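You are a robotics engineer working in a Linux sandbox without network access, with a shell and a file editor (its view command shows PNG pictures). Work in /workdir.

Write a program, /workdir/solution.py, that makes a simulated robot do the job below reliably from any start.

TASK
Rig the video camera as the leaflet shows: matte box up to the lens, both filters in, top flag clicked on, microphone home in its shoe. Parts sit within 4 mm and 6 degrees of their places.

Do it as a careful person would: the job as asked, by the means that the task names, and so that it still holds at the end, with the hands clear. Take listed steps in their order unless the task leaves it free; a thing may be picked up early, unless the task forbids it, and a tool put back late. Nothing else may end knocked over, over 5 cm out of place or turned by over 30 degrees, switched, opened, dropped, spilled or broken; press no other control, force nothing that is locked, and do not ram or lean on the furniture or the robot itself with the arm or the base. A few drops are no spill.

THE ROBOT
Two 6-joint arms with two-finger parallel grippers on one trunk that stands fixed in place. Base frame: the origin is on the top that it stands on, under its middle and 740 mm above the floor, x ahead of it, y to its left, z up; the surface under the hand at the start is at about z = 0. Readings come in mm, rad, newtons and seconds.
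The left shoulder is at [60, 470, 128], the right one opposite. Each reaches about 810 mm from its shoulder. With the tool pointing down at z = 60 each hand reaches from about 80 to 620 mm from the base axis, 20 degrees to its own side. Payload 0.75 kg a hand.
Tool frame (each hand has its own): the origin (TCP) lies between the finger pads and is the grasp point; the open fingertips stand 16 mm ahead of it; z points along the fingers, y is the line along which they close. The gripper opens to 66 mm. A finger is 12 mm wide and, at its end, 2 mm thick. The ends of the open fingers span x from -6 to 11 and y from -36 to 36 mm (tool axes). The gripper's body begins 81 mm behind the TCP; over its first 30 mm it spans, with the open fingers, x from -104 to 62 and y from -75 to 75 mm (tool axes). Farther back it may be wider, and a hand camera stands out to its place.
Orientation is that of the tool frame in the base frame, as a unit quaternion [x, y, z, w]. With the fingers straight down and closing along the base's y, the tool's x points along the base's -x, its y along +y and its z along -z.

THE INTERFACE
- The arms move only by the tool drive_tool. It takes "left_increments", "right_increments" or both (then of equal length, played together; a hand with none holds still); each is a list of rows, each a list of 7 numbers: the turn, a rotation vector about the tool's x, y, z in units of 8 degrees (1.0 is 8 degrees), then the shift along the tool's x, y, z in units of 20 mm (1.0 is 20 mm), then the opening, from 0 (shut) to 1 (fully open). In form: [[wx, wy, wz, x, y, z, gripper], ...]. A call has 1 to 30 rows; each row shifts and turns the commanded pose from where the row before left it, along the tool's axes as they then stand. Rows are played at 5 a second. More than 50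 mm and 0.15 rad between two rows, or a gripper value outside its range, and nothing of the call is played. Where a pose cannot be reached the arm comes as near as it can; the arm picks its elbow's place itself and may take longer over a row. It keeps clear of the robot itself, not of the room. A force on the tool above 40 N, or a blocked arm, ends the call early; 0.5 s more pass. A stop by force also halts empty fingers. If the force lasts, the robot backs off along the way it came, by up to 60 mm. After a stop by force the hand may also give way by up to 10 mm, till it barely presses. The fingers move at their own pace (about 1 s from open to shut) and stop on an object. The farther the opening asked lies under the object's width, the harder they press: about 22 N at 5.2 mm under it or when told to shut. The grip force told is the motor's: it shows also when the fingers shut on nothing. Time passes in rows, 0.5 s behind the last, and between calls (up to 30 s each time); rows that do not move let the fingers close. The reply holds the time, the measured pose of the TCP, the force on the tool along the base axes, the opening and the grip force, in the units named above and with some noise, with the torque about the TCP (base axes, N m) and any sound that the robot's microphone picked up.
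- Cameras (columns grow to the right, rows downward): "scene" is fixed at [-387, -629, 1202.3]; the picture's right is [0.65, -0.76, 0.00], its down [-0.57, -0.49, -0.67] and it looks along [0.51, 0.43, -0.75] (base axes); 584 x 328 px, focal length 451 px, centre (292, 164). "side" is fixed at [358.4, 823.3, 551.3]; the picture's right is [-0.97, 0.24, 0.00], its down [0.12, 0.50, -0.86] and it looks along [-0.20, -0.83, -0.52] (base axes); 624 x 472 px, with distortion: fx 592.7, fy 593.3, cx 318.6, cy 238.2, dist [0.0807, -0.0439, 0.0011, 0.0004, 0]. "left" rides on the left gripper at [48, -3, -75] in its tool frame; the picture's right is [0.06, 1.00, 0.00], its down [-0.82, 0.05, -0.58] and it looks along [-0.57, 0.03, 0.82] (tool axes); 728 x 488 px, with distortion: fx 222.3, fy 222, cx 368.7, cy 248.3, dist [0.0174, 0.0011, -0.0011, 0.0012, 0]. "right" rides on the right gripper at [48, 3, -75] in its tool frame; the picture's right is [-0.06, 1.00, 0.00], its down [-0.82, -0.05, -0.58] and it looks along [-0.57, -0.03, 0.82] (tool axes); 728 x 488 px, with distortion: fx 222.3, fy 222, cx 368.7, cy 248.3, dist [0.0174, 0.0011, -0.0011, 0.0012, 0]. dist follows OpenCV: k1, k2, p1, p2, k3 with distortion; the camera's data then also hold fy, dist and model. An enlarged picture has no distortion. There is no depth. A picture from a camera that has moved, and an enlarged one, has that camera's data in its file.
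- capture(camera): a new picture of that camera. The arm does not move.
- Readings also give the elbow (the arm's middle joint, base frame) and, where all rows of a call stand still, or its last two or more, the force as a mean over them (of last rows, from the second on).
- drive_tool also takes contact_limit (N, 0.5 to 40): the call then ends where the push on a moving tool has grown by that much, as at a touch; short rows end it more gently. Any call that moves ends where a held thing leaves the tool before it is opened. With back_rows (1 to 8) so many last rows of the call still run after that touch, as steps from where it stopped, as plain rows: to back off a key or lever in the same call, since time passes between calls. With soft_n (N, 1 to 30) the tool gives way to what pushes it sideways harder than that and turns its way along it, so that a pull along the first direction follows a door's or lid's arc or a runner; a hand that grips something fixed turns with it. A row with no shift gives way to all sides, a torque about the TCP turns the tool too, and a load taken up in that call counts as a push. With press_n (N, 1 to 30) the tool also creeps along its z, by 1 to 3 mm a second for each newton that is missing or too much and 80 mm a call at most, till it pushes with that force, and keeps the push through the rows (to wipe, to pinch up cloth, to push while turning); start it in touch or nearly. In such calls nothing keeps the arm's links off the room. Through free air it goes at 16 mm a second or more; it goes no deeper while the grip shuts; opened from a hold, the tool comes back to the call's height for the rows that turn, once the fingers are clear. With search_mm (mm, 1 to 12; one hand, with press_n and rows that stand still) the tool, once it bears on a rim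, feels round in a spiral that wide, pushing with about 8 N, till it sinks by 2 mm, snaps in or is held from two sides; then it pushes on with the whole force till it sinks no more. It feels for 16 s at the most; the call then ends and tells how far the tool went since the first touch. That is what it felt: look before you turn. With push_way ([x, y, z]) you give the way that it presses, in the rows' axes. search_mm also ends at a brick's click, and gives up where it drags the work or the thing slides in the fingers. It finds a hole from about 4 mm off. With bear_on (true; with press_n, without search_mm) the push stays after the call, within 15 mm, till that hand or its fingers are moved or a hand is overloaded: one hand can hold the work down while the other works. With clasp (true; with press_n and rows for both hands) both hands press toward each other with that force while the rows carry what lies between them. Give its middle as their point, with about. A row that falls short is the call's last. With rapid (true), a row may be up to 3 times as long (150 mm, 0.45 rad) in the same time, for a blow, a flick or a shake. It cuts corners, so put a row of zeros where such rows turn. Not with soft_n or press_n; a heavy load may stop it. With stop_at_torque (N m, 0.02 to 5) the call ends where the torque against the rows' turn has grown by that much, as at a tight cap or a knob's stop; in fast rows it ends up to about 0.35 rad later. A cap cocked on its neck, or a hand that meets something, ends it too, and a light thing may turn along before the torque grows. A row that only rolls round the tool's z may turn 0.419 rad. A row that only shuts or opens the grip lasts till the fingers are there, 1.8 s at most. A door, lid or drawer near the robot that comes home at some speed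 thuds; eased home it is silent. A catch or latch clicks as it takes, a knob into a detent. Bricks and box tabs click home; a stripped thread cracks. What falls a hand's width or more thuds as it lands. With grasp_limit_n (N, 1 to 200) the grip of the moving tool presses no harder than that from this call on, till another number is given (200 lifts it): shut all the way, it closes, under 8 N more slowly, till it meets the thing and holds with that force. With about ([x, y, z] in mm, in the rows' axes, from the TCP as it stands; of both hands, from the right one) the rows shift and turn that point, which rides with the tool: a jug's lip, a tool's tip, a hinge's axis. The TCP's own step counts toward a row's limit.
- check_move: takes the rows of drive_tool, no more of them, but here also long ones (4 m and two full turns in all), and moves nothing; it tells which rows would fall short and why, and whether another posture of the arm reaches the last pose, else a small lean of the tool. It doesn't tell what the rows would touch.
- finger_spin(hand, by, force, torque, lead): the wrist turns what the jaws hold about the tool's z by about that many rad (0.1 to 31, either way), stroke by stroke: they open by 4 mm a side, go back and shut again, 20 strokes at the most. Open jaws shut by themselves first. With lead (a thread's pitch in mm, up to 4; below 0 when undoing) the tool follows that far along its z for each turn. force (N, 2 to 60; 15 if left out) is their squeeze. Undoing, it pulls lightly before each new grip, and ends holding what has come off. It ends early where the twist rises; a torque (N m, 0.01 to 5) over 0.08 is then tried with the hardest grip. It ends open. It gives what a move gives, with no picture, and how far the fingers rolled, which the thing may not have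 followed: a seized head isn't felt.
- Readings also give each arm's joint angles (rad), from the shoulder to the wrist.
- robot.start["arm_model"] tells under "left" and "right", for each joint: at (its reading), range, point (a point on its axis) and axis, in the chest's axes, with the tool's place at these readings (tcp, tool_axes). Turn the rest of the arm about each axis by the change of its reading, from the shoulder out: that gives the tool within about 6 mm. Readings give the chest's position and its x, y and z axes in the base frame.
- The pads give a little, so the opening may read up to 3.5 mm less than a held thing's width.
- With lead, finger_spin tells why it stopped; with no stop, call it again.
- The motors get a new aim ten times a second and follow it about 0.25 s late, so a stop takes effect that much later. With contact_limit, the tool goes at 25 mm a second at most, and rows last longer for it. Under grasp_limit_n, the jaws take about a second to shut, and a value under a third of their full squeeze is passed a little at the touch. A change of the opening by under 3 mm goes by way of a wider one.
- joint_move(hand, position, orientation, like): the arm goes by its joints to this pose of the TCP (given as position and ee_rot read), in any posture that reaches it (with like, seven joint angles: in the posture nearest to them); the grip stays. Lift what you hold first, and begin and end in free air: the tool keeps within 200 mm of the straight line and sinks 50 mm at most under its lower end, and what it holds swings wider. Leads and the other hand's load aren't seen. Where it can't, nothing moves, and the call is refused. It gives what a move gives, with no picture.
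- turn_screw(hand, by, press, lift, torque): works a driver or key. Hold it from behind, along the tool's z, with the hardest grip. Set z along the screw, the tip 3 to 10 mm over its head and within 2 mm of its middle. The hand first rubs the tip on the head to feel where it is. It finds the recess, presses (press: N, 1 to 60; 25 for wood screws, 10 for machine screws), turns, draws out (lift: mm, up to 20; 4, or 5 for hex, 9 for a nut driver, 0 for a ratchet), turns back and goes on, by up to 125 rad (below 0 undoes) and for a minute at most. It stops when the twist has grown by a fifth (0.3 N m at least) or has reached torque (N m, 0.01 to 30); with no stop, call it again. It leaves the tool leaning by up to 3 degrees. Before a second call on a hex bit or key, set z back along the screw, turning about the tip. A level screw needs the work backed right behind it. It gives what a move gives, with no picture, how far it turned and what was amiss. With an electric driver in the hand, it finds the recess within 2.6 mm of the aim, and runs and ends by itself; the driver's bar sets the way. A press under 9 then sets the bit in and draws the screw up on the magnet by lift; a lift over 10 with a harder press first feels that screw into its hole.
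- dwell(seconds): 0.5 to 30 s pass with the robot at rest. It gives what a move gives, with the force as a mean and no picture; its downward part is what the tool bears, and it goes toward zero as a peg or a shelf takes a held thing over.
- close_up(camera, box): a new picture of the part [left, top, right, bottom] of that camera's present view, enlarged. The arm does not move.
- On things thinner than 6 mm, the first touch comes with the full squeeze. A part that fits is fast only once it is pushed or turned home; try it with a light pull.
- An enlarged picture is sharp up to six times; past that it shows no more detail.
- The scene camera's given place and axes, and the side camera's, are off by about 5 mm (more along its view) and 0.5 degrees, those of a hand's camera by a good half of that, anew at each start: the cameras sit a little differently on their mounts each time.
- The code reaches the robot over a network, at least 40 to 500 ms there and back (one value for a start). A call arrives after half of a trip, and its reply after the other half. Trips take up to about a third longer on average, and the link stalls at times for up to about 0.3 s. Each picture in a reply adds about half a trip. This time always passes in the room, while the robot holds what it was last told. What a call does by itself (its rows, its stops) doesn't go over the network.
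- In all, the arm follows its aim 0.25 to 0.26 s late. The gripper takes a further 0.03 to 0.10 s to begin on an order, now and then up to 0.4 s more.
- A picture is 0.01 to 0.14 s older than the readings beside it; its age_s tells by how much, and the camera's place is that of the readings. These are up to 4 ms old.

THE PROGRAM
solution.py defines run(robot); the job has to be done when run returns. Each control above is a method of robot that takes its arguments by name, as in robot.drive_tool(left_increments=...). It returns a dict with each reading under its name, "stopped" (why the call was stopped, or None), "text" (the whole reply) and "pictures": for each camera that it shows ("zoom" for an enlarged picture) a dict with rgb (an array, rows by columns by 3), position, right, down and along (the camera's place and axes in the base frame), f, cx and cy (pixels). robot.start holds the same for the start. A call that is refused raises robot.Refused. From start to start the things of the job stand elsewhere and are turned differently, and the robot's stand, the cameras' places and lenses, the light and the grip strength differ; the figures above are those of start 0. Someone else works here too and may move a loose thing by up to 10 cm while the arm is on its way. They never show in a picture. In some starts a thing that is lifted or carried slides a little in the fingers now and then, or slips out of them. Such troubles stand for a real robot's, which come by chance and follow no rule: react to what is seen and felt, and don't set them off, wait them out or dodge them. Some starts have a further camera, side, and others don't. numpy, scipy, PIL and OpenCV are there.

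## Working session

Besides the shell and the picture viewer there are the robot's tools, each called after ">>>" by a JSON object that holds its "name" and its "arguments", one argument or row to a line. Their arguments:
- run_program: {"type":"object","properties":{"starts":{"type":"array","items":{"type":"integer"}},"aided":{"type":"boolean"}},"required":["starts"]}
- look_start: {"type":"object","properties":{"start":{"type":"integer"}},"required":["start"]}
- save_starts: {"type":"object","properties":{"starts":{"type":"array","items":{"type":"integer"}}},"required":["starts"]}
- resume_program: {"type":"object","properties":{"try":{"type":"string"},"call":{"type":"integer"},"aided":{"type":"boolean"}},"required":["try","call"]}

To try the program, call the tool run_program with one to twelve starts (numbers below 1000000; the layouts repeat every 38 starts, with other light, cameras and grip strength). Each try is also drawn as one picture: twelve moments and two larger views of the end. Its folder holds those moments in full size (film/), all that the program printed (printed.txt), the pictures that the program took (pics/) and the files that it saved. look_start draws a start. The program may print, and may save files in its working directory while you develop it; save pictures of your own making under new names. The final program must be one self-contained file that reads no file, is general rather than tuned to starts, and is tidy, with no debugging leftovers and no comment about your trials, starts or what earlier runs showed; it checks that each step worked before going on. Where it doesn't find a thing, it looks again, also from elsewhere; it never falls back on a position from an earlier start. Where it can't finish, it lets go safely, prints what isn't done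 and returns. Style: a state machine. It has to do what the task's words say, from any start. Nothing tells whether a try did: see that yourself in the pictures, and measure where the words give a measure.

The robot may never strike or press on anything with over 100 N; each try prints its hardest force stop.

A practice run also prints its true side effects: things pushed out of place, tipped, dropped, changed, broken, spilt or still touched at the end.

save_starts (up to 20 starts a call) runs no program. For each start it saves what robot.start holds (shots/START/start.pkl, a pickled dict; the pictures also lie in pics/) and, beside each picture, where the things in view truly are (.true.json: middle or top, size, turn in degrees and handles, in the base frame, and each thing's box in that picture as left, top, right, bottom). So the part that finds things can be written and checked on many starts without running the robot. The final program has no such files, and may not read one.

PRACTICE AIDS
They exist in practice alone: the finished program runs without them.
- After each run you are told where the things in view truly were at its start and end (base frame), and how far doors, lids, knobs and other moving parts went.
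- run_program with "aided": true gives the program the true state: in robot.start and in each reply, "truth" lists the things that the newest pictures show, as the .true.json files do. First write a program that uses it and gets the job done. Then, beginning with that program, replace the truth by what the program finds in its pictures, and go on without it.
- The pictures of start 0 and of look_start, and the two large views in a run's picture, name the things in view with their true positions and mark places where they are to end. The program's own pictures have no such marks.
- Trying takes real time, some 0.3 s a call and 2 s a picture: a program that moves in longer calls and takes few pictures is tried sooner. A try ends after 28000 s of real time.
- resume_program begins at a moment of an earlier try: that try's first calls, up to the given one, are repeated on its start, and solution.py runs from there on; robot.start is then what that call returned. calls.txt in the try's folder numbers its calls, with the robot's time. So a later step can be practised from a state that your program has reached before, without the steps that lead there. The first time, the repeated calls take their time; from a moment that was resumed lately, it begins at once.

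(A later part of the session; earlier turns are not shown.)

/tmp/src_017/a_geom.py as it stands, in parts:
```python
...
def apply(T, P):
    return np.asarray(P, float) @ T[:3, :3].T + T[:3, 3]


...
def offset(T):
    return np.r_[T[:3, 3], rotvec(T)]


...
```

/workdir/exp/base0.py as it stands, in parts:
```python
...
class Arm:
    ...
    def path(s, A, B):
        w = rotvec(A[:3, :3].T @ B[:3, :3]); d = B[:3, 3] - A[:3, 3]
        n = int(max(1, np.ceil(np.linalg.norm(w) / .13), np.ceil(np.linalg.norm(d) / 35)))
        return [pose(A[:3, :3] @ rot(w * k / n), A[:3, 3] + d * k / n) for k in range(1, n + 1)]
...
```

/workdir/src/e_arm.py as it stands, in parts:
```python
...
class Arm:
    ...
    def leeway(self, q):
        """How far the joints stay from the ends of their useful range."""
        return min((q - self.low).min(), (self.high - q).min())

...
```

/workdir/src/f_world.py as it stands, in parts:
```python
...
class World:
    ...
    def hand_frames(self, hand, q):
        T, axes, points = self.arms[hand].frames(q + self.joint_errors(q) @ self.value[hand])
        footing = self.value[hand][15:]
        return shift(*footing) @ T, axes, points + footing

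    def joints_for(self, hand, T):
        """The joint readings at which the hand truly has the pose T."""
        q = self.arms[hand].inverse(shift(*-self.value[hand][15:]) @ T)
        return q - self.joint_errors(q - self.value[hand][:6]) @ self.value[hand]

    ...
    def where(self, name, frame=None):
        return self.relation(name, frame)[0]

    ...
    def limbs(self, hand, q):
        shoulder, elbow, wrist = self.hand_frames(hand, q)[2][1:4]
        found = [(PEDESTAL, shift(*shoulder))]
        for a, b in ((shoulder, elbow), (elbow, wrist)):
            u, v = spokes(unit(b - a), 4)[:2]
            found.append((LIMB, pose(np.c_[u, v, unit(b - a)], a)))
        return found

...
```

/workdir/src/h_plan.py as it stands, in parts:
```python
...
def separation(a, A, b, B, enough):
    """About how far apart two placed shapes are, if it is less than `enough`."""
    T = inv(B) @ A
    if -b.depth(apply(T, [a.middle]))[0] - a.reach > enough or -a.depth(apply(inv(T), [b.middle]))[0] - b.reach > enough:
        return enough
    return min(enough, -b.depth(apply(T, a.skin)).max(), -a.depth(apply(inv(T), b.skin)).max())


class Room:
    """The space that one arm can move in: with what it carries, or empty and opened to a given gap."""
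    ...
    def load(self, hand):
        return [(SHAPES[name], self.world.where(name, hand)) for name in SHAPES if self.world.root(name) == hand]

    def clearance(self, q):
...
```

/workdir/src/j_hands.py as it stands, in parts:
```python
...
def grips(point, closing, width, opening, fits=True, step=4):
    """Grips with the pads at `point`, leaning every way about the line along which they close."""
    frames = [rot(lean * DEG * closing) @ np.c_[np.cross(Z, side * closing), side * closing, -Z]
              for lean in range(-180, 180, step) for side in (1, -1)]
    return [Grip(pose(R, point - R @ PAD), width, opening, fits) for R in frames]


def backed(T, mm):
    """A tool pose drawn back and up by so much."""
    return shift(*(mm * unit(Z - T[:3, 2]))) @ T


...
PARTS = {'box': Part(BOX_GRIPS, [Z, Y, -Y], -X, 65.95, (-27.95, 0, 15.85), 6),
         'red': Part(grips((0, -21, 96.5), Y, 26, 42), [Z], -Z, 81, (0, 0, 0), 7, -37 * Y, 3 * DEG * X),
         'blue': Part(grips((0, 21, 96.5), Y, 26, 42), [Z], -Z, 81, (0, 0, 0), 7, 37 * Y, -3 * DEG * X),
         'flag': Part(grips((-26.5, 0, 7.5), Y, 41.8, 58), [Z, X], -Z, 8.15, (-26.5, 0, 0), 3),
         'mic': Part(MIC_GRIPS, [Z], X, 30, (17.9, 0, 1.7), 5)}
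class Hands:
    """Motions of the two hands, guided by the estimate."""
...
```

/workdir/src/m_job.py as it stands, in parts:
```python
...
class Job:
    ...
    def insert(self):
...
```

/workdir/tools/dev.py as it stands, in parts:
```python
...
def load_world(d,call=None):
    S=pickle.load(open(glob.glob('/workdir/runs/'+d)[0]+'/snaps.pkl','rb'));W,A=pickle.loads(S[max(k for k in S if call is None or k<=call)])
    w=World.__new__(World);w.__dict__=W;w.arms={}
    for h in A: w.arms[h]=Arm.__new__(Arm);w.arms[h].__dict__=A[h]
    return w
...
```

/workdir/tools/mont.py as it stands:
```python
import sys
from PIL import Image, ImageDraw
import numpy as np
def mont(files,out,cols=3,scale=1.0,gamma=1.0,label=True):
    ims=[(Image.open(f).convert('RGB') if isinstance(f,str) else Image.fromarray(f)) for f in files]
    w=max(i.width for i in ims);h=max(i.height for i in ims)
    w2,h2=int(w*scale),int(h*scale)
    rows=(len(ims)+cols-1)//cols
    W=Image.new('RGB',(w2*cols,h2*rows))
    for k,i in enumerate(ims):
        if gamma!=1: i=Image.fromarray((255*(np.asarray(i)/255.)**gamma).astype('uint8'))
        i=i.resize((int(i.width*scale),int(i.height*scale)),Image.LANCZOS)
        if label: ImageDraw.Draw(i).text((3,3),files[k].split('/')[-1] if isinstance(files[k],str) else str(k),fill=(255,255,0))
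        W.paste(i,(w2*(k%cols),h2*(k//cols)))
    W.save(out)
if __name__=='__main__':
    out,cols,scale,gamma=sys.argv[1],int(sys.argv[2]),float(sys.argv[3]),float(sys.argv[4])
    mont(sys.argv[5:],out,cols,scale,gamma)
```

>>> {"name": "run_program", "arguments": {
  "starts": [36,37,62,69,71,72,64,49,48,59,40,54]
}}

```text
start 36: the program ran to its end; ended at 698 s after 378 calls; force stops 0; side effects: none; picture: runs/022_start36/film.png
truly, at the start (base frame, mm): matte box middle [301.0, -241.0, 75.0], turned -7.0 degrees; red filter middle [343.0, 301.0, 61.0], turned -128.0 degrees; blue filter middle [372.0, 338.0, 61.0], turned -128.0 degrees; orange microphone middle [164.0, 261.0, 22.0], turned -49.0 degrees; top flag middle [203.0, -375.0, 8.0], turned -58.0 degrees; video camera middle [268.0, 20.0, 88.0], turned -90.0 degrees; filter stand middle [357.0, 319.0, 15.0], turned -128.0 degrees; leaflet middle [532.0, -174.0, 133.0], turned -85.0 degrees
truly, at the end (base frame, mm): matte box middle [268.0, -68.0, 97.0], turned -90.0 degrees; red filter middle [268.0, -49.0, 136.0], turned -90.0 degrees; blue filter middle [267.0, -62.0, 136.0], turned -90.0 degrees; orange microphone middle [268.0, 83.0, 190.0], turned -90.0 degrees; top flag middle [268.0, -112.0, 172.0], turned -90.0 degrees; filter stand middle [357.0, 319.0, 15.0], turned -128.0 degrees; video camera middle [268.0, 20.0, 88.0], turned -90.0 degrees; leaflet middle [532.0, -174.0, 133.0], turned -85.0 degrees
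The video camera is rigged.
box b0 0.5>0.3; red b0 1.5>1.9; blue b0 0.2>1.4; flag b0 -0.8>6.5; flag b0 -0.3>0.6; mic b0 0.6>1.5

start 37: the program ran to its end; ended at 895 s after 402 calls; force stops 0; side effects: none; picture: runs/022_start37/film.png
truly, at the start (base frame, mm): matte box middle [110.0, -141.0, 75.0], turned -166.0 degrees; red filter middle [369.0, 354.0, 61.0], turned -119.0 degrees; blue filter middle [393.0, 396.0, 61.0], turned -119.0 degrees; orange microphone middle [166.0, 169.0, 22.0], turned 50.0 degrees; top flag middle [257.0, -354.0, 8.0], turned 67.0 degrees; video camera middle [318.0, 70.0, 88.0], turned -90.0 degrees; filter stand middle [381.0, 375.0, 15.0], turned -119.0 degrees; leaflet middle [504.0, 12.0, 133.0], turned -94.0 degrees
truly, at the end (base frame, mm): matte box middle [318.0, -18.0, 97.0], turned -90.0 degrees; red filter middle [319.0, 2.0, 136.0], turned -90.0 degrees; blue filter middle [318.0, -11.0, 136.0], turned -90.0 degrees; orange microphone middle [318.0, 133.0, 190.0], turned -90.0 degrees; top flag middle [318.0, -61.0, 172.0], turned -90.0 degrees; filter stand middle [379.0, 375.0, 15.0], turned -119.0 degrees; video camera middle [318.0, 70.0, 88.0], turned -90.0 degrees
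observe: the blue filter is not where it should be
The video camera is rigged.
box b0 0.3>0.5; red b0 -0.2>0.3; blue b0 -0.3>0.8; blue b0 0.5>1.0; flag b0 1.5>0.3; mic b0 0.4>0.8

start 62: the program ran to its end; ended at 702 s after 405 calls; force stops 0; side effects: none; picture: runs/022_start62/film.png
truly, at the start (base frame, mm): matte box middle [371.0, -160.0, 75.0], turned 62.0 degrees; red filter middle [515.0, 289.0, 61.0], turned -105.0 degrees; blue filter middle [527.0, 336.0, 61.0], turned -105.0 degrees; orange microphone middle [473.0, 166.0, 22.0], turned 35.0 degrees; top flag middle [135.0, -320.0, 8.0], turned -179.0 degrees; video camera middle [318.0, 70.0, 88.0], turned -90.0 degrees; filter stand middle [521.0, 312.0, 15.0], turned -105.0 degrees
truly, at the end (base frame, mm): matte box middle [318.0, -18.0, 97.0], turned -91.0 degrees; red filter middle [318.0, 2.0, 136.0], turned -91.0 degrees; blue filter middle [318.0, -11.0, 136.0], turned -91.0 degrees; orange microphone middle [318.0, 134.0, 190.0], turned -90.0 degrees; top flag middle [318.0, -61.0, 172.0], turned -90.0 degrees; video camera middle [318.0, 70.0, 88.0], turned -90.0 degrees; filter stand middle [525.0, 312.0, 15.0], turned -107.0 degrees
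The video camera is rigged.
box b1 0.2>0.1; red b0 0.8>1.2; blue b0 0.3>0.7; flag b0 0.1>0.7; mic b0 0.7>0.5

start 69: the program ran to its end; ended at 709 s after 367 calls; force stops 0; side effects: none; picture: runs/022_start69/film.png
truly, at the start (base frame, mm): matte box middle [320.0, -158.0, 75.0], turned 173.0 degrees; red filter middle [494.0, 243.0, 61.0], turned -81.0 degrees; blue filter middle [486.0, 291.0, 61.0], turned -81.0 degrees; orange microphone middle [246.0, 381.0, 22.0], turned -89.0 degrees; top flag middle [122.0, -325.0, 8.0], turned -155.0 degrees; video camera middle [318.0, 70.0, 88.0], turned -90.0 degrees; filter stand middle [490.0, 267.0, 15.0], turned -81.0 degrees; leaflet middle [545.0, -55.0, 133.0], turned -79.0 degrees
truly, at the end (base frame, mm): matte box middle [318.0, -18.0, 97.0], turned -90.0 degrees; red filter middle [318.0, 2.0, 136.0], turned -90.0 degrees; blue filter middle [318.0, -11.0, 136.0], turned -90.0 degrees; orange microphone middle [318.0, 133.0, 190.0], turned -90.0 degrees; top flag middle [318.0, -61.0, 172.0], turned -90.0 degrees; video camera middle [318.0, 70.0, 88.0], turned -90.0 degrees; filter stand middle [489.0, 268.0, 15.0], turned -81.0 degrees
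The video camera is rigged.
box b0 0.2>0.5; red b0 -0.3>0.1; blue b0 -0.1>0.4; RELOC; flag b1 1.2>0.5; mic b0 0.5>0.8

start 71: the program ran to its end; ended at 416 s after 256 calls; force stops 0; side effects: none; picture: runs/022_start71/film.png
truly, at the start (base frame, mm): matte box middle [145.0, -162.0, 75.0], turned -142.0 degrees; red filter middle [500.0, 295.0, 61.0], turned -105.0 degrees; blue filter middle [512.0, 342.0, 61.0], turned -105.0 degrees; orange microphone middle [305.0, 261.0, 22.0], turned -157.0 degrees; top flag middle [136.0, -325.0, 8.0], turned 112.0 degrees; video camera middle [318.0, 70.0, 88.0], turned -90.0 degrees; leaflet middle [523.0, 2.0, 133.0], turned -89.0 degrees; filter stand middle [506.0, 318.0, 15.0], turned -105.0 degrees
truly, at the end (base frame, mm): matte box middle [318.0, -17.0, 97.0], turned -90.0 degrees; red filter middle [318.0, 2.0, 136.0], turned -90.0 degrees; blue filter middle [318.0, -10.0, 136.0], turned -90.0 degrees; orange microphone middle [305.0, 261.0, 22.0], turned -157.0 degrees; top flag middle [136.0, -325.0, 8.0], turned 112.0 degrees; video camera middle [318.0, 70.0, 88.0], turned -90.0 degrees; filter stand middle [505.0, 319.0, 15.0], turned -104.0 degrees
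plan: there is no way to grip the top flag and set it down better
plan: there is no way to grip the top flag and set it down better
plan: there is no way to grip the top flag and set it down better
plan: there is no way to grip the top flag and set it down better
plan: there is no way to grip the top flag and set it down better
plan: there is no way to grip the top flag and set it down better
plan: there is no way to grip the top flag and set it down better
plan: there is no way to grip the top flag and set it down better
plan: there is no way to grip the top flag and set it down better
Not in place: top flag, microphone
box b0 0.2>0.1; red b0 0.2>0.6; blue b0 -0.5>0.4

start 72: the program ran to its end; ended at 759 s after 398 calls; force stops 0; side effects: none; picture: runs/022_start72/film.png
truly, at the start (base frame, mm): matte box middle [324.0, -214.0, 75.0], turned -82.0 degrees; red filter middle [251.0, 299.0, 61.0], turned -120.0 degrees; blue filter middle [275.0, 340.0, 61.0], turned -120.0 degrees; orange microphone middle [411.0, 201.0, 22.0], turned 37.0 degrees; top flag middle [256.0, -371.0, 8.0], turned -130.0 degrees; video camera middle [268.0, 20.0, 88.0], turned -90.0 degrees; filter stand middle [263.0, 320.0, 15.0], turned -120.0 degrees; leaflet middle [538.0, -138.0, 133.0], turned -93.0 degrees
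truly, at the end (base frame, mm): matte box middle [268.0, -67.0, 97.0], turned -90.0 degrees; red filter middle [268.0, -48.0, 136.0], turned -90.0 degrees; blue filter middle [268.0, -61.0, 136.0], turned -90.0 degrees; orange microphone middle [268.0, 84.0, 190.0], turned -90.0 degrees; top flag middle [268.0, -111.0, 172.0], turned -90.0 degrees; filter stand middle [263.0, 320.0, 15.0], turned -120.0 degrees; video camera middle [268.0, 20.0, 88.0], turned -90.0 degrees; leaflet middle [538.0, -138.0, 133.0], turned -93.0 degrees
The video camera is rigged.
box b0 0.2>0.1; red b0 0.5>1.3; blue b0 1.3>2.2; box b0 0.4>1.0; flag b0 0.6>1.0; mic b0 1.1>0.4

start 64: the program ran to its end; ended at 639 s after 359 calls; force stops 0; side effects: none; picture: runs/022_start64/film.png
truly, at the start (base frame, mm): matte box middle [419.0, -146.0, 75.0], turned -97.0 degrees; red filter middle [279.0, 321.0, 61.0], turned -81.0 degrees; blue filter middle [272.0, 368.0, 61.0], turned -81.0 degrees; orange microphone middle [534.0, 412.0, 22.0], turned -166.0 degrees; top flag middle [202.0, -364.0, 8.0], turned -92.0 degrees; video camera middle [318.0, 70.0, 88.0], turned -90.0 degrees; filter stand middle [276.0, 344.0, 15.0], turned -81.0 degrees
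truly, at the end (base frame, mm): matte box middle [318.0, -17.0, 97.0], turned -90.0 degrees; red filter middle [318.0, 2.0, 136.0], turned -90.0 degrees; blue filter middle [318.0, -11.0, 136.0], turned -90.0 degrees; orange microphone middle [317.0, 133.0, 190.0], turned -90.0 degrees; top flag middle [318.0, -61.0, 172.0], turned -90.0 degrees; filter stand middle [271.0, 345.0, 15.0], turned -82.0 degrees; video camera middle [318.0, 70.0, 88.0], turned -90.0 degrees
The video camera is rigged.
box b0 0.7>0.6; red b0 0.8>1.5; blue b2 -0.7>0.8; flag b0 0.5>0.6; mic b0 0.6>0.7

start 49: the program ran to its end; ended at 748 s after 382 calls; force stops 0; side effects: none; picture: runs/022_start49/film.png
truly, at the start (base frame, mm): matte box middle [233.0, -127.0, 75.0], turned -147.0 degrees; red filter middle [405.0, 234.0, 61.0], turned -66.0 degrees; blue filter middle [386.0, 278.0, 61.0], turned -66.0 degrees; orange microphone middle [111.0, 239.0, 22.0], turned -63.0 degrees; top flag middle [190.0, -335.0, 8.0], turned 120.0 degrees; video camera middle [218.0, 70.0, 88.0], turned -90.0 degrees; filter stand middle [395.0, 256.0, 15.0], turned -66.0 degrees; leaflet middle [495.0, -86.0, 133.0], turned -94.0 degrees
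truly, at the end (base frame, mm): matte box middle [218.0, -17.0, 97.0], turned -90.0 degrees; red filter middle [218.0, 2.0, 136.0], turned -90.0 degrees; blue filter middle [219.0, -10.0, 136.0], turned -90.0 degrees; orange microphone middle [218.0, 133.0, 190.0], turned -90.0 degrees; top flag middle [218.0, -61.0, 172.0], turned -91.0 degrees; filter stand middle [391.0, 257.0, 15.0], turned -66.0 degrees; video camera middle [218.0, 70.0, 88.0], turned -90.0 degrees; leaflet middle [495.0, -86.0, 133.0], turned -94.0 degrees
The video camera is rigged.
box b0 0.6>0.1; red b0 -0.1>0.3; blue b1 0.3>0.8; flag b0 0.2>-0.4; mic b0 -0.4>0.5; blue b0 -1.1>-0.0

start 48: the program ran to its end; ended at 791 s after 394 calls; force stops 0; side effects: none; picture: runs/022_start48/film.png
truly, at the start (base frame, mm): matte box middle [227.0, -352.0, 75.0], turned 13.0 degrees; red filter middle [397.0, 148.0, 61.0], turned -54.0 degrees; blue filter middle [369.0, 187.0, 61.0], turned -54.0 degrees; orange microphone middle [270.0, 287.0, 22.0], turned -177.0 degrees; top flag middle [19.0, -290.0, 8.0], turned -147.0 degrees; video camera middle [268.0, -80.0, 88.0], turned -90.0 degrees; filter stand middle [383.0, 167.0, 15.0], turned -54.0 degrees; leaflet middle [530.0, -322.0, 133.0], turned -87.0 degrees
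truly, at the end (base frame, mm): matte box middle [268.0, -169.0, 97.0], turned -90.0 degrees; red filter middle [268.0, -149.0, 136.0], turned -90.0 degrees; blue filter middle [267.0, -162.0, 136.0], turned -90.0 degrees; orange microphone middle [268.0, -17.0, 190.0], turned -90.0 degrees; top flag middle [268.0, -212.0, 172.0], turned -90.0 degrees; leaflet middle [530.0, -322.0, 133.0], turned -87.0 degrees; filter stand middle [383.0, 169.0, 15.0], turned -54.0 degrees; video camera middle [268.0, -80.0, 88.0], turned -90.0 degrees
carry: the right arm was stopped on its way (stopped in row 12 (right hand): the held thing left the tool; the commanded pose is now the measured one)
The video camera is rigged.
box b0 0.5>0.4; red b0 0.8>2.1; blue b0 0.9>1.4; flag b0 1.4>1.7; mic b3 1.6>1.9

start 59: the program ran to its end; ended at 703 s after 453 calls; force stops 0; side effects: none; picture: runs/022_start59/film.png
truly, at the start (base frame, mm): matte box middle [397.0, 55.0, 75.0], turned 165.0 degrees; red filter middle [435.0, 179.0, 61.0], turned -79.0 degrees; blue filter middle [426.0, 226.0, 61.0], turned -79.0 degrees; orange microphone middle [291.0, 408.0, 22.0], turned -176.0 degrees; top flag middle [199.0, -368.0, 8.0], turned 130.0 degrees; video camera middle [268.0, 20.0, 88.0], turned -90.0 degrees; filter stand middle [430.0, 203.0, 15.0], turned -79.0 degrees
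truly, at the end (base frame, mm): matte box middle [268.0, -67.0, 97.0], turned -90.0 degrees; red filter middle [268.0, -47.0, 136.0], turned -90.0 degrees; blue filter middle [268.0, -61.0, 136.0], turned -90.0 degrees; orange microphone middle [268.0, 83.0, 190.0], turned -90.0 degrees; top flag middle [268.0, -111.0, 172.0], turned -90.0 degrees; filter stand middle [428.0, 203.0, 15.0], turned -80.0 degrees; video camera middle [268.0, 20.0, 88.0], turned -90.0 degrees
The video camera is rigged.
box b1 0.2>0.2; red b0 0.2>0.8; blue b0 0.6>0.3; flag b0 -0.1>-1.3; mic b0 -1.3>0.9

start 40: the program ran to its end; ended at 613 s after 315 calls; force stops 0; side effects: none; picture: runs/022_start40/film.png
truly, at the start (base frame, mm): matte box middle [232.0, -311.0, 75.0], turned 30.0 degrees; red filter middle [272.0, 165.0, 61.0], turned -92.0 degrees; blue filter middle [274.0, 213.0, 61.0], turned -92.0 degrees; orange microphone middle [49.0, 246.0, 22.0], turned 4.0 degrees; top flag middle [286.0, -511.0, 8.0], turned 142.0 degrees; video camera middle [218.0, -80.0, 88.0], turned -90.0 degrees; leaflet middle [481.0, -229.0, 133.0], turned -89.0 degrees; filter stand middle [273.0, 189.0, 15.0], turned -92.0 degrees
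truly, at the end (base frame, mm): matte box middle [218.0, -167.0, 97.0], turned -90.0 degrees; red filter middle [218.0, -147.0, 136.0], turned -90.0 degrees; blue filter middle [218.0, -160.0, 136.0], turned -90.0 degrees; orange microphone middle [218.0, -17.0, 190.0], turned -90.0 degrees; top flag middle [218.0, -211.0, 172.0], turned -90.0 degrees; leaflet middle [481.0, -229.0, 133.0], turned -89.0 degrees; filter stand middle [272.0, 187.0, 15.0], turned -92.0 degrees; video camera middle [218.0, -80.0, 88.0], turned -90.0 degrees
The video camera is rigged.
box b0 0.8>0.6; red b0 0.1>0.1; blue b0 0.1>-0.2; flag b0 -0.3>-0.4; RELOC; mic b0 -0.4>0.4

start 54: the program ran to its end; ended at 299 s after 149 calls; force stops 0; side effects: none; picture: runs/022_start54/film.png
truly, at the start (base frame, mm): matte box middle [64.0, -135.0, 75.0], turned 157.0 degrees; red filter middle [268.0, 301.0, 61.0], turned -67.0 degrees; blue filter middle [249.0, 346.0, 61.0], turned -67.0 degrees; orange microphone middle [133.0, 335.0, 22.0], turned -80.0 degrees; top flag middle [164.0, -140.0, 8.0], turned -1.0 degrees; filter stand middle [258.0, 324.0, 15.0], turned -67.0 degrees; video camera middle [118.0, 70.0, 88.0], turned -90.0 degrees; leaflet middle [371.0, -9.0, 133.0], turned -90.0 degrees
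truly, at the end (base frame, mm): matte box middle [118.0, -18.0, 97.0], turned -90.0 degrees; red filter middle [310.0, 250.0, 20.0], turned 113.0 degrees; blue filter middle [249.0, 347.0, 61.0], turned -67.0 degrees; orange microphone middle [133.0, 335.0, 22.0], turned -80.0 degrees; top flag middle [164.0, -140.0, 8.0], turned -1.0 degrees; filter stand middle [258.0, 325.0, 15.0], turned -67.0 degrees; video camera middle [118.0, 70.0, 88.0], turned -90.0 degrees
carry: the left arm was stopped on its way (stopped in row 8 (left hand): the held thing left the tool; the commanded pose is now the measured one)
plan: there is no way to grip the red filter and set it down better
plan: there is no way to grip the red filter and set it down better
plan: there is no way to grip the red filter and set it down better
plan: there is no way to grip the red filter and set it down better
plan: there is no way to grip the red filter and set it down better
plan: there is no way to grip the red filter and set it down better
plan: there is no way to grip the red filter and set it down better
plan: there is no way to grip the red filter and set it down better
Not in place: red filter, blue filter, top flag, microphone
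box b0 0.7>0.6
```

```bash
cd /workdir; grep -n "STATE" runs/022_start71/log.txt | grep -v insert | sed -n 30,50p | cut -c1-120; python3 - <<'E'
import pickle
S,calls,fits=pickle.load(open('/workdir/runs/022_start71/log.pkl','rb'))
for i,c in enumerate(calls):
    if c[0]=='check_move': print(i+1,list(c[1]),c[2]['text'][:300].replace('\n',' | '))
E
cat tools/grips.py
```

```text
340:[211 372s] STATE release blue left gap 24.70 (0.8 -0.2 -0.8 | 0.3 3.6 0.0)
348:[215 378s] STATE check_box blue
354:[219 391s] STATE choose blue
355:[219 391s] STATE plan flag
357:[220 397s] STATE recover flag
358:[220 397s] STATE survey flag
365:[224 397s] STATE choose flag
366:[224 397s] STATE plan flag
368:[224 397s] STATE recover flag
369:[224 397s] STATE survey flag
376:[228 397s] STATE choose flag
377:[228 397s] STATE plan flag
379:[228 397s] STATE recover flag
380:[228 397s] STATE survey flag
388:[232 397s] STATE choose flag
389:[232 397s] STATE plan flag
391:[232 397s] STATE recover flag
392:[232 397s] STATE survey flag
399:[236 397s] STATE choose flag
400:[236 397s] STATE plan flag
402:[236 397s] STATE recover flag
16 ['right_increments'] every row is in reach
81 ['left_increments'] every row is in reach
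148 ['left_increments'] every row is in reach
import sys;sys.path.insert(0,'/workdir/tools')
from dev import *
for s in map(int,sys.argv[1:]):
    w,v=true_world(s);H=Hands(w,v);o=[];t=time.time()
    for n in PARTS:
        c=H.choose_grip(n,list(itertools.product(w.arms,PARTS[n].grips)))
        if c is None: o.append('NONE')
        else:
            h,g=c;G=g.pose;a=w.arms[h]
            qs=[w.joints_for(h,T@G) for T in (w.where(n),H.home(n,PARTS[n].slide+8),H.home(n))]
            b=[q[2]-a.crook for q in qs]
            cl=min(Room(w,h,gap,alone=True).clearance(q) for gap,q in zip((g.opening,g.width+6),qs[::2]))
            o.append(f'{h[0]} {np.arccos(-G[2,2])/DEG:2.0f} r{np.arcsin(abs(G[2,1]))/DEG:.0f} b{b[0]:.1f},{b[1]:.2f} l{min(a.leeway(q) for q in qs):.2f} c{cl:2.0f}')
        w.put(n,PLACES[n][1],spread6(1,1),PLACES[n][0])
    print(f'{s:2d}',' | '.join(o),'%.1fs'%(time.time()-t))
```

View /workdir/runs/022_start54/film.png

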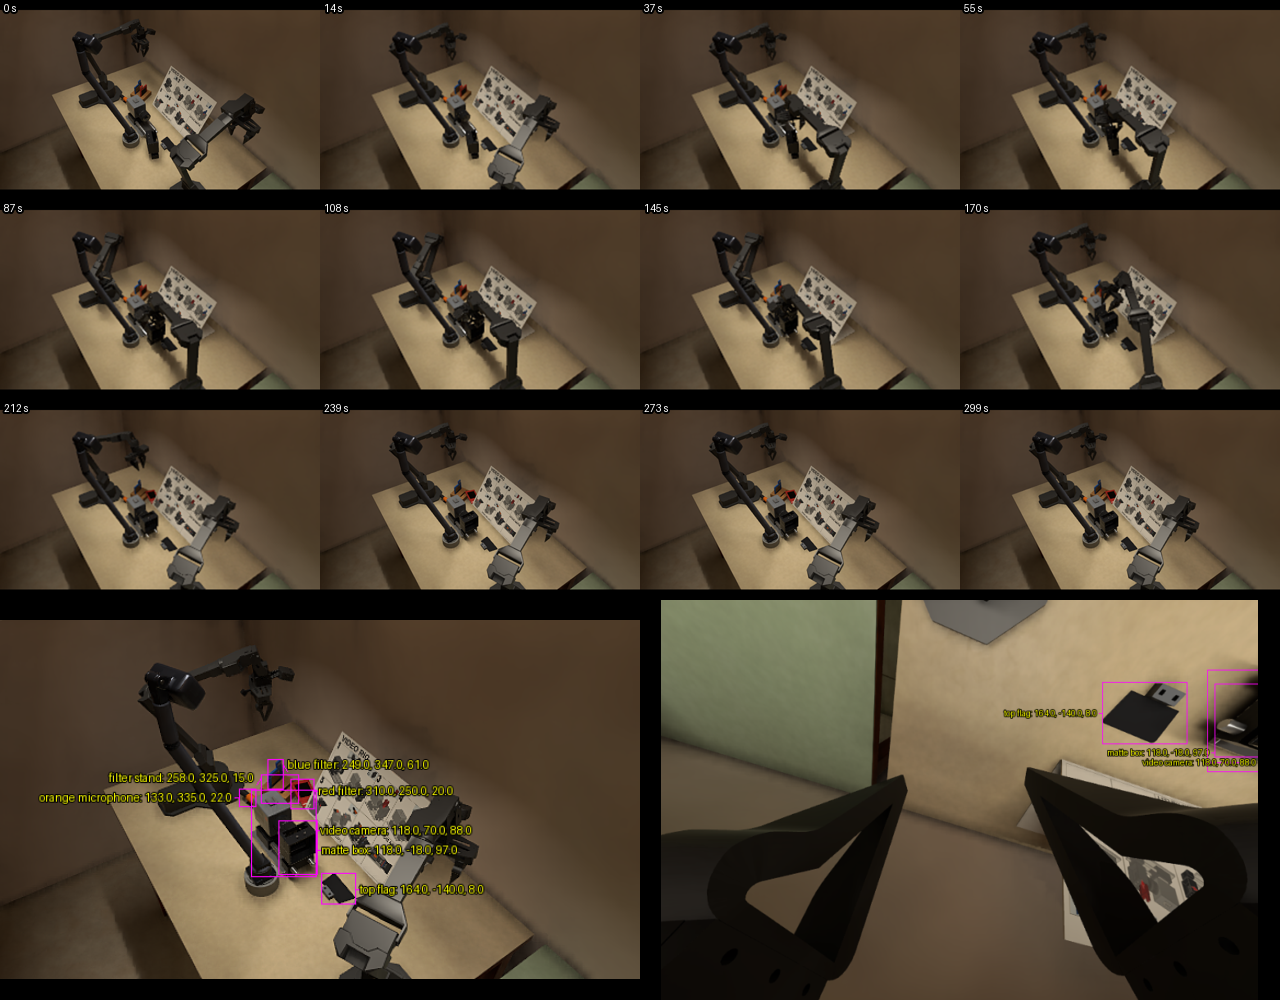

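```bash
cd /workdir; cat > /tmp/a.py <<'E'
import sys;sys.path.insert(0,'/workdir/tools')
from dev import *
w=load_world('022_start71',219);H=Hands(w,None)
here=w.where('flag');print(offset(here))
arm=w.arms['right'];print(arm.low,arm.high)
def parts(room,q):
    T=w.hand_frames(room.hand,q)[0];ped,up,fo=w.limbs(room.hand,q);sh=room.carried[0][0]
    return 'tab %.0f ped %.0f up %.0f'%(apply(T,sh.points)[:,2].min(),separation(sh,T,*ped,60),separation(sh,T,*up,60))
for G in (PARTS['flag'].grips,grips((-26.5,0,9),X,18,34,False)):
  for g in G:
    T=here@g.pose
    if T[2,2]>-.5: continue
    q=w.joints_for('right',T)
    if arm.leeway(q)>-0.1:
        r=Room(w,'right',g.opening,alone=True);s=w.joints_for('right',backed(T,60))
        if r.clearance(q)>-12: print(T[:3,2].round(2),T[:3,0].round(1),'lee %.2f'%arm.leeway(q),parts(r,q),'|',parts(r,s))
  print()
E
python3 /tmp/a.py
```

```text
[ 127.85 -327.15   -0.13   -0.      0.      1.95]
[-2.95 -1.72  0.5  -2.95  0.2  -2.95] [2.95 1.12 3.01 2.95 2.1  2.95]
[-0.08  0.19 -0.98] [ 0.4 -0.9 -0.2] lee 0.17 tab 3 ped -6 up 2 | tab 63 ped 7 up 4
[-0.05  0.13 -0.99] [ 0.4 -0.9 -0.1] lee 0.19 tab 4 ped -3 up 8 | tab 64 ped 10 up 5
[-0.03  0.06 -1.  ] [ 0.4 -0.9 -0.1] lee 0.21 tab 4 ped -1 up 8 | tab 64 ped 14 up 10
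[-0.03  0.06 -1.  ] [-0.4  0.9  0.1] lee 0.20 tab 4 ped -5 up 6 | tab 64 ped 11 up 5
[-0. -0. -1.] [ 0.4 -0.9  0. ] lee 0.23 tab 4 ped 2 up 15 | tab 64 ped 20 up 15
[-0. -0. -1.] [-0.4  0.9 -0. ] lee 0.22 tab 4 ped -2 up 4 | tab 64 ped 15 up 11
[ 0.03 -0.07 -1.  ] [ 0.4 -0.9  0.1] lee 0.26 tab 4 ped 2 up 21 | tab 64 ped 21 up 21
[ 0.03 -0.07 -1.  ] [-0.4  0.9 -0.1] lee 0.25 tab 4 ped 0 up 11 | tab 64 ped 18 up 16
[ 0.05 -0.13 -0.99] [ 0.4 -0.9  0.1] lee 0.29 tab 4 ped 2 up 29 | tab 64 ped 27 up 29
[ 0.05 -0.13 -0.99] [-0.4  0.9 -0.1] lee 0.27 tab 4 ped 3 up 19 | tab 64 ped 22 up 22
[ 0.08 -0.19 -0.98] [ 0.4 -0.9  0.2] lee 0.31 tab 3 ped 2 up 30 | tab 63 ped 29 up 36
[ 0.08 -0.19 -0.98] [-0.4  0.9 -0.2] lee 0.30 tab 3 ped 3 up 26 | tab 63 ped 25 up 29
[ 0.1  -0.26 -0.96] [ 0.4 -0.9  0.3] lee 0.34 tab 3 ped 2 up 34 | tab 63 ped 34 up 40
[ 0.1  -0.26 -0.96] [-0.4  0.9 -0.3] lee 0.33 tab 3 ped 3 up 30 | tab 63 ped 27 up 33
[ 0.13 -0.32 -0.94] [ 0.3 -0.9  0.3] lee 0.37 tab 3 ped 2 up 42 | tab 62 ped 38 up 43
[ 0.13 -0.32 -0.94] [-0.3  0.9 -0.3] lee 0.35 tab 3 ped 3 up 34 | tab 62 ped 32 up 40
[ 0.15 -0.38 -0.91] [ 0.3 -0.8  0.4] lee 0.40 tab 3 ped 2 up 48 | tab 61 ped 41 up 51
[ 0.15 -0.38 -0.91] [-0.3  0.8 -0.4] lee 0.29 tab 3 ped 3 up 39 | tab 61 ped 37 up 45
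[ 0.17 -0.44 -0.88] [ 0.3 -0.8  0.5] lee 0.43 tab 2 ped 2 up 50 | tab 61 ped 41 up 52
[ 0.17 -0.44 -0.88] [-0.3  0.8 -0.5] lee 0.25 tab 2 ped 3 up 38 | tab 61 ped 40 up 44
[ 0.19 -0.49 -0.85] [ 0.3 -0.8  0.5] lee 0.46 tab 2 ped 2 up 54 | tab 60 ped 45 up 58
[ 0.19 -0.49 -0.85] [-0.3  0.8 -0.5] lee 0.20 tab 2 ped 3 up 37 | tab 60 ped 43 up 47
[ 0.22 -0.55 -0.81] [ 0.3 -0.8  0.6] lee 0.49 tab 2 ped 2 up 57 | tab 59 ped 46 up 60
[ 0.22 -0.55 -0.81] [-0.3  0.8 -0.6] lee 0.17 tab 2 ped 3 up 36 | tab 59 ped 46 up 49
[ 0.24 -0.6  -0.77] [ 0.3 -0.7  0.6] lee 0.52 tab 2 ped 2 up 60 | tab 58 ped 46 up 60
[ 0.24 -0.6  -0.77] [-0.3  0.7 -0.6] lee 0.14 tab 2 ped 2 up 38 | tab 58 ped 46 up 51
[ 0.26 -0.65 -0.72] [ 0.3 -0.7  0.7] lee 0.55 tab 2 ped 2 up 60 | tab 57 ped 46 up 60
[ 0.26 -0.65 -0.72] [-0.3  0.7 -0.7] lee 0.11 tab 2 ped 3 up 40 | tab 58 ped 45 up 51
[ 0.27 -0.69 -0.67] [ 0.2 -0.6  0.7] lee 0.58 tab -6 ped 2 up 60 | tab 48 ped 45 up 60
[ 0.27 -0.69 -0.67] [-0.2  0.6 -0.7] lee 0.09 tab 2 ped 3 up 42 | tab 57 ped 44 up 51
[ 0.29 -0.73 -0.62] [-0.2  0.6 -0.8] lee 0.07 tab 2 ped 3 up 46 | tab 56 ped 43 up 59
[ 0.3  -0.77 -0.56] [-0.2  0.5 -0.8] lee 0.05 tab 2 ped 3 up 53 | tab 55 ped 42 up 58

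[ 0.32  0.13 -0.94] [-0.9 -0.3 -0.3] lee 0.08 tab 4 ped -1 up -1 | tab 64 ped 3 up 8
[ 0.26  0.1  -0.96] [-0.9 -0.4 -0.3] lee 0.11 tab 5 ped 2 up 8 | tab 64 ped 9 up 11
[ 0.26  0.1  -0.96] [0.9 0.4 0.3] lee 0.09 tab 5 ped -3 up -4 | tab 64 ped 4 up 5
[ 0.19  0.08 -0.98] [-0.9 -0.4 -0.2] lee 0.14 tab 5 ped 6 up 13 | tab 65 ped 17 up 16
[ 0.19  0.08 -0.98] [0.9 0.4 0.2] lee 0.12 tab 5 ped 4 up -1 | tab 65 ped 8 up 11
[ 0.13  0.05 -0.99] [-0.9 -0.4 -0.1] lee 0.17 tab 5 ped 7 up 15 | tab 65 ped 19 up 22
[ 0.13  0.05 -0.99] [0.9 0.4 0.1] lee 0.15 tab 5 ped 4 up -0 | tab 65 ped 14 up 15
[ 0.06  0.03 -1.  ] [-0.9 -0.4 -0.1] lee 0.20 tab 6 ped 8 up 19 | tab 66 ped 26 up 29
[ 0.06  0.03 -1.  ] [0.9 0.4 0.1] lee 0.19 tab 6 ped 4 up 4 | tab 66 ped 21 up 17
[-0. -0. -1.] [-0.9 -0.4  0. ] lee 0.24 tab 6 ped 8 up 26 | tab 66 ped 31 up 36
[-0. -0. -1.] [ 0.9  0.4 -0. ] lee 0.22 tab 6 ped 5 up 7 | tab 66 ped 29 up 24
[-0.06 -0.03 -1.  ] [-0.9 -0.4  0.1] lee 0.27 tab 6 ped 9 up 32 | tab 66 ped 32 up 41
[-0.06 -0.03 -1.  ] [ 0.9  0.4 -0.1] lee 0.26 tab 6 ped 4 up 8 | tab 66 ped 36 up 23
[-0.13 -0.05 -0.99] [-0.9 -0.4  0.1] lee 0.31 tab 5 ped 9 up 33 | tab 65 ped 32 up 46
[-0.13 -0.05 -0.99] [ 0.9  0.4 -0.1] lee 0.23 tab 5 ped 7 up 12 | tab 65 ped 40 up 20
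[-0.19 -0.08 -0.98] [-0.9 -0.4  0.2] lee 0.34 tab 5 ped 10 up 34 | tab 65 ped 38 up 46
[-0.19 -0.08 -0.98] [ 0.9  0.4 -0.2] lee 0.17 tab 5 ped 9 up 11 | tab 65 ped 43 up 24
[-0.26 -0.1  -0.96] [-0.9 -0.4  0.3] lee 0.38 tab 5 ped 11 up 37 | tab 64 ped 45 up 50
[-0.26 -0.1  -0.96] [ 0.9  0.4 -0.3] lee 0.12 tab 5 ped 10 up 13 | tab 64 ped 46 up 29
[-0.32 -0.13 -0.94] [-0.9 -0.3  0.3] lee 0.42 tab 4 ped 12 up 47 | tab 63 ped 51 up 58
[-0.32 -0.13 -0.94] [ 0.9  0.3 -0.3] lee 0.08 tab 4 ped 11 up 21 | tab 64 ped 48 up 35
[-0.38 -0.15 -0.91] [-0.8 -0.3  0.4] lee 0.45 tab 4 ped 12 up 56 | tab 63 ped 51 up 60
[-0.38 -0.15 -0.91] [ 0.8  0.3 -0.4] lee 0.04 tab 4 ped 11 up 29 | tab 63 ped 50 up 40
[-0.44 -0.17 -0.88] [-0.8 -0.3  0.5] lee 0.49 tab 4 ped 13 up 57 | tab 62 ped 50 up 60
[-0.44 -0.17 -0.88] [ 0.8  0.3 -0.5] lee 0.01 tab 4 ped 12 up 35 | tab 62 ped 49 up 48
[-0.49 -0.19 -0.85] [-0.8 -0.3  0.5] lee 0.52 tab 4 ped 14 up 57 | tab 61 ped 49 up 60
[-0.49 -0.19 -0.85] [ 0.8  0.3 -0.5] lee -0.01 tab 4 ped 12 up 34 | tab 61 ped 49 up 46
[-0.55 -0.22 -0.81] [-0.8 -0.3  0.6] lee 0.55 tab 4 ped 14 up 60 | tab 61 ped 49 up 60
[-0.55 -0.22 -0.81] [ 0.8  0.3 -0.6] lee -0.03 tab 4 ped 13 up 36 | tab 61 ped 48 up 44
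[-0.6  -0.24 -0.77] [-0.7 -0.3  0.6] lee 0.59 tab 3 ped 14 up 60 | tab 60 ped 48 up 60
[-0.6  -0.24 -0.77] [ 0.7  0.3 -0.6] lee -0.05 tab 4 ped 14 up 38 | tab 60 ped 47 up 42
[-0.65 -0.26 -0.72] [-0.7 -0.3  0.7] lee 0.62 tab 3 ped 14 up 60 | tab 59 ped 47 up 60
[-0.65 -0.26 -0.72] [ 0.7  0.3 -0.7] lee -0.07 tab 3 ped 14 up 40 | tab 59 ped 46 up 47
[-0.69 -0.27 -0.67] [-0.6 -0.2  0.7] lee 0.65 tab -5 ped 14 up 60 | tab 50 ped 46 up 60
[-0.69 -0.27 -0.67] [ 0.6  0.2 -0.7] lee -0.08 tab 3 ped 14 up 45 | tab 58 ped 45 up 58
[-0.73 -0.29 -0.62] [ 0.6  0.2 -0.8] lee -0.09 tab 3 ped 14 up 49 | tab 57 ped 44 up 58
```

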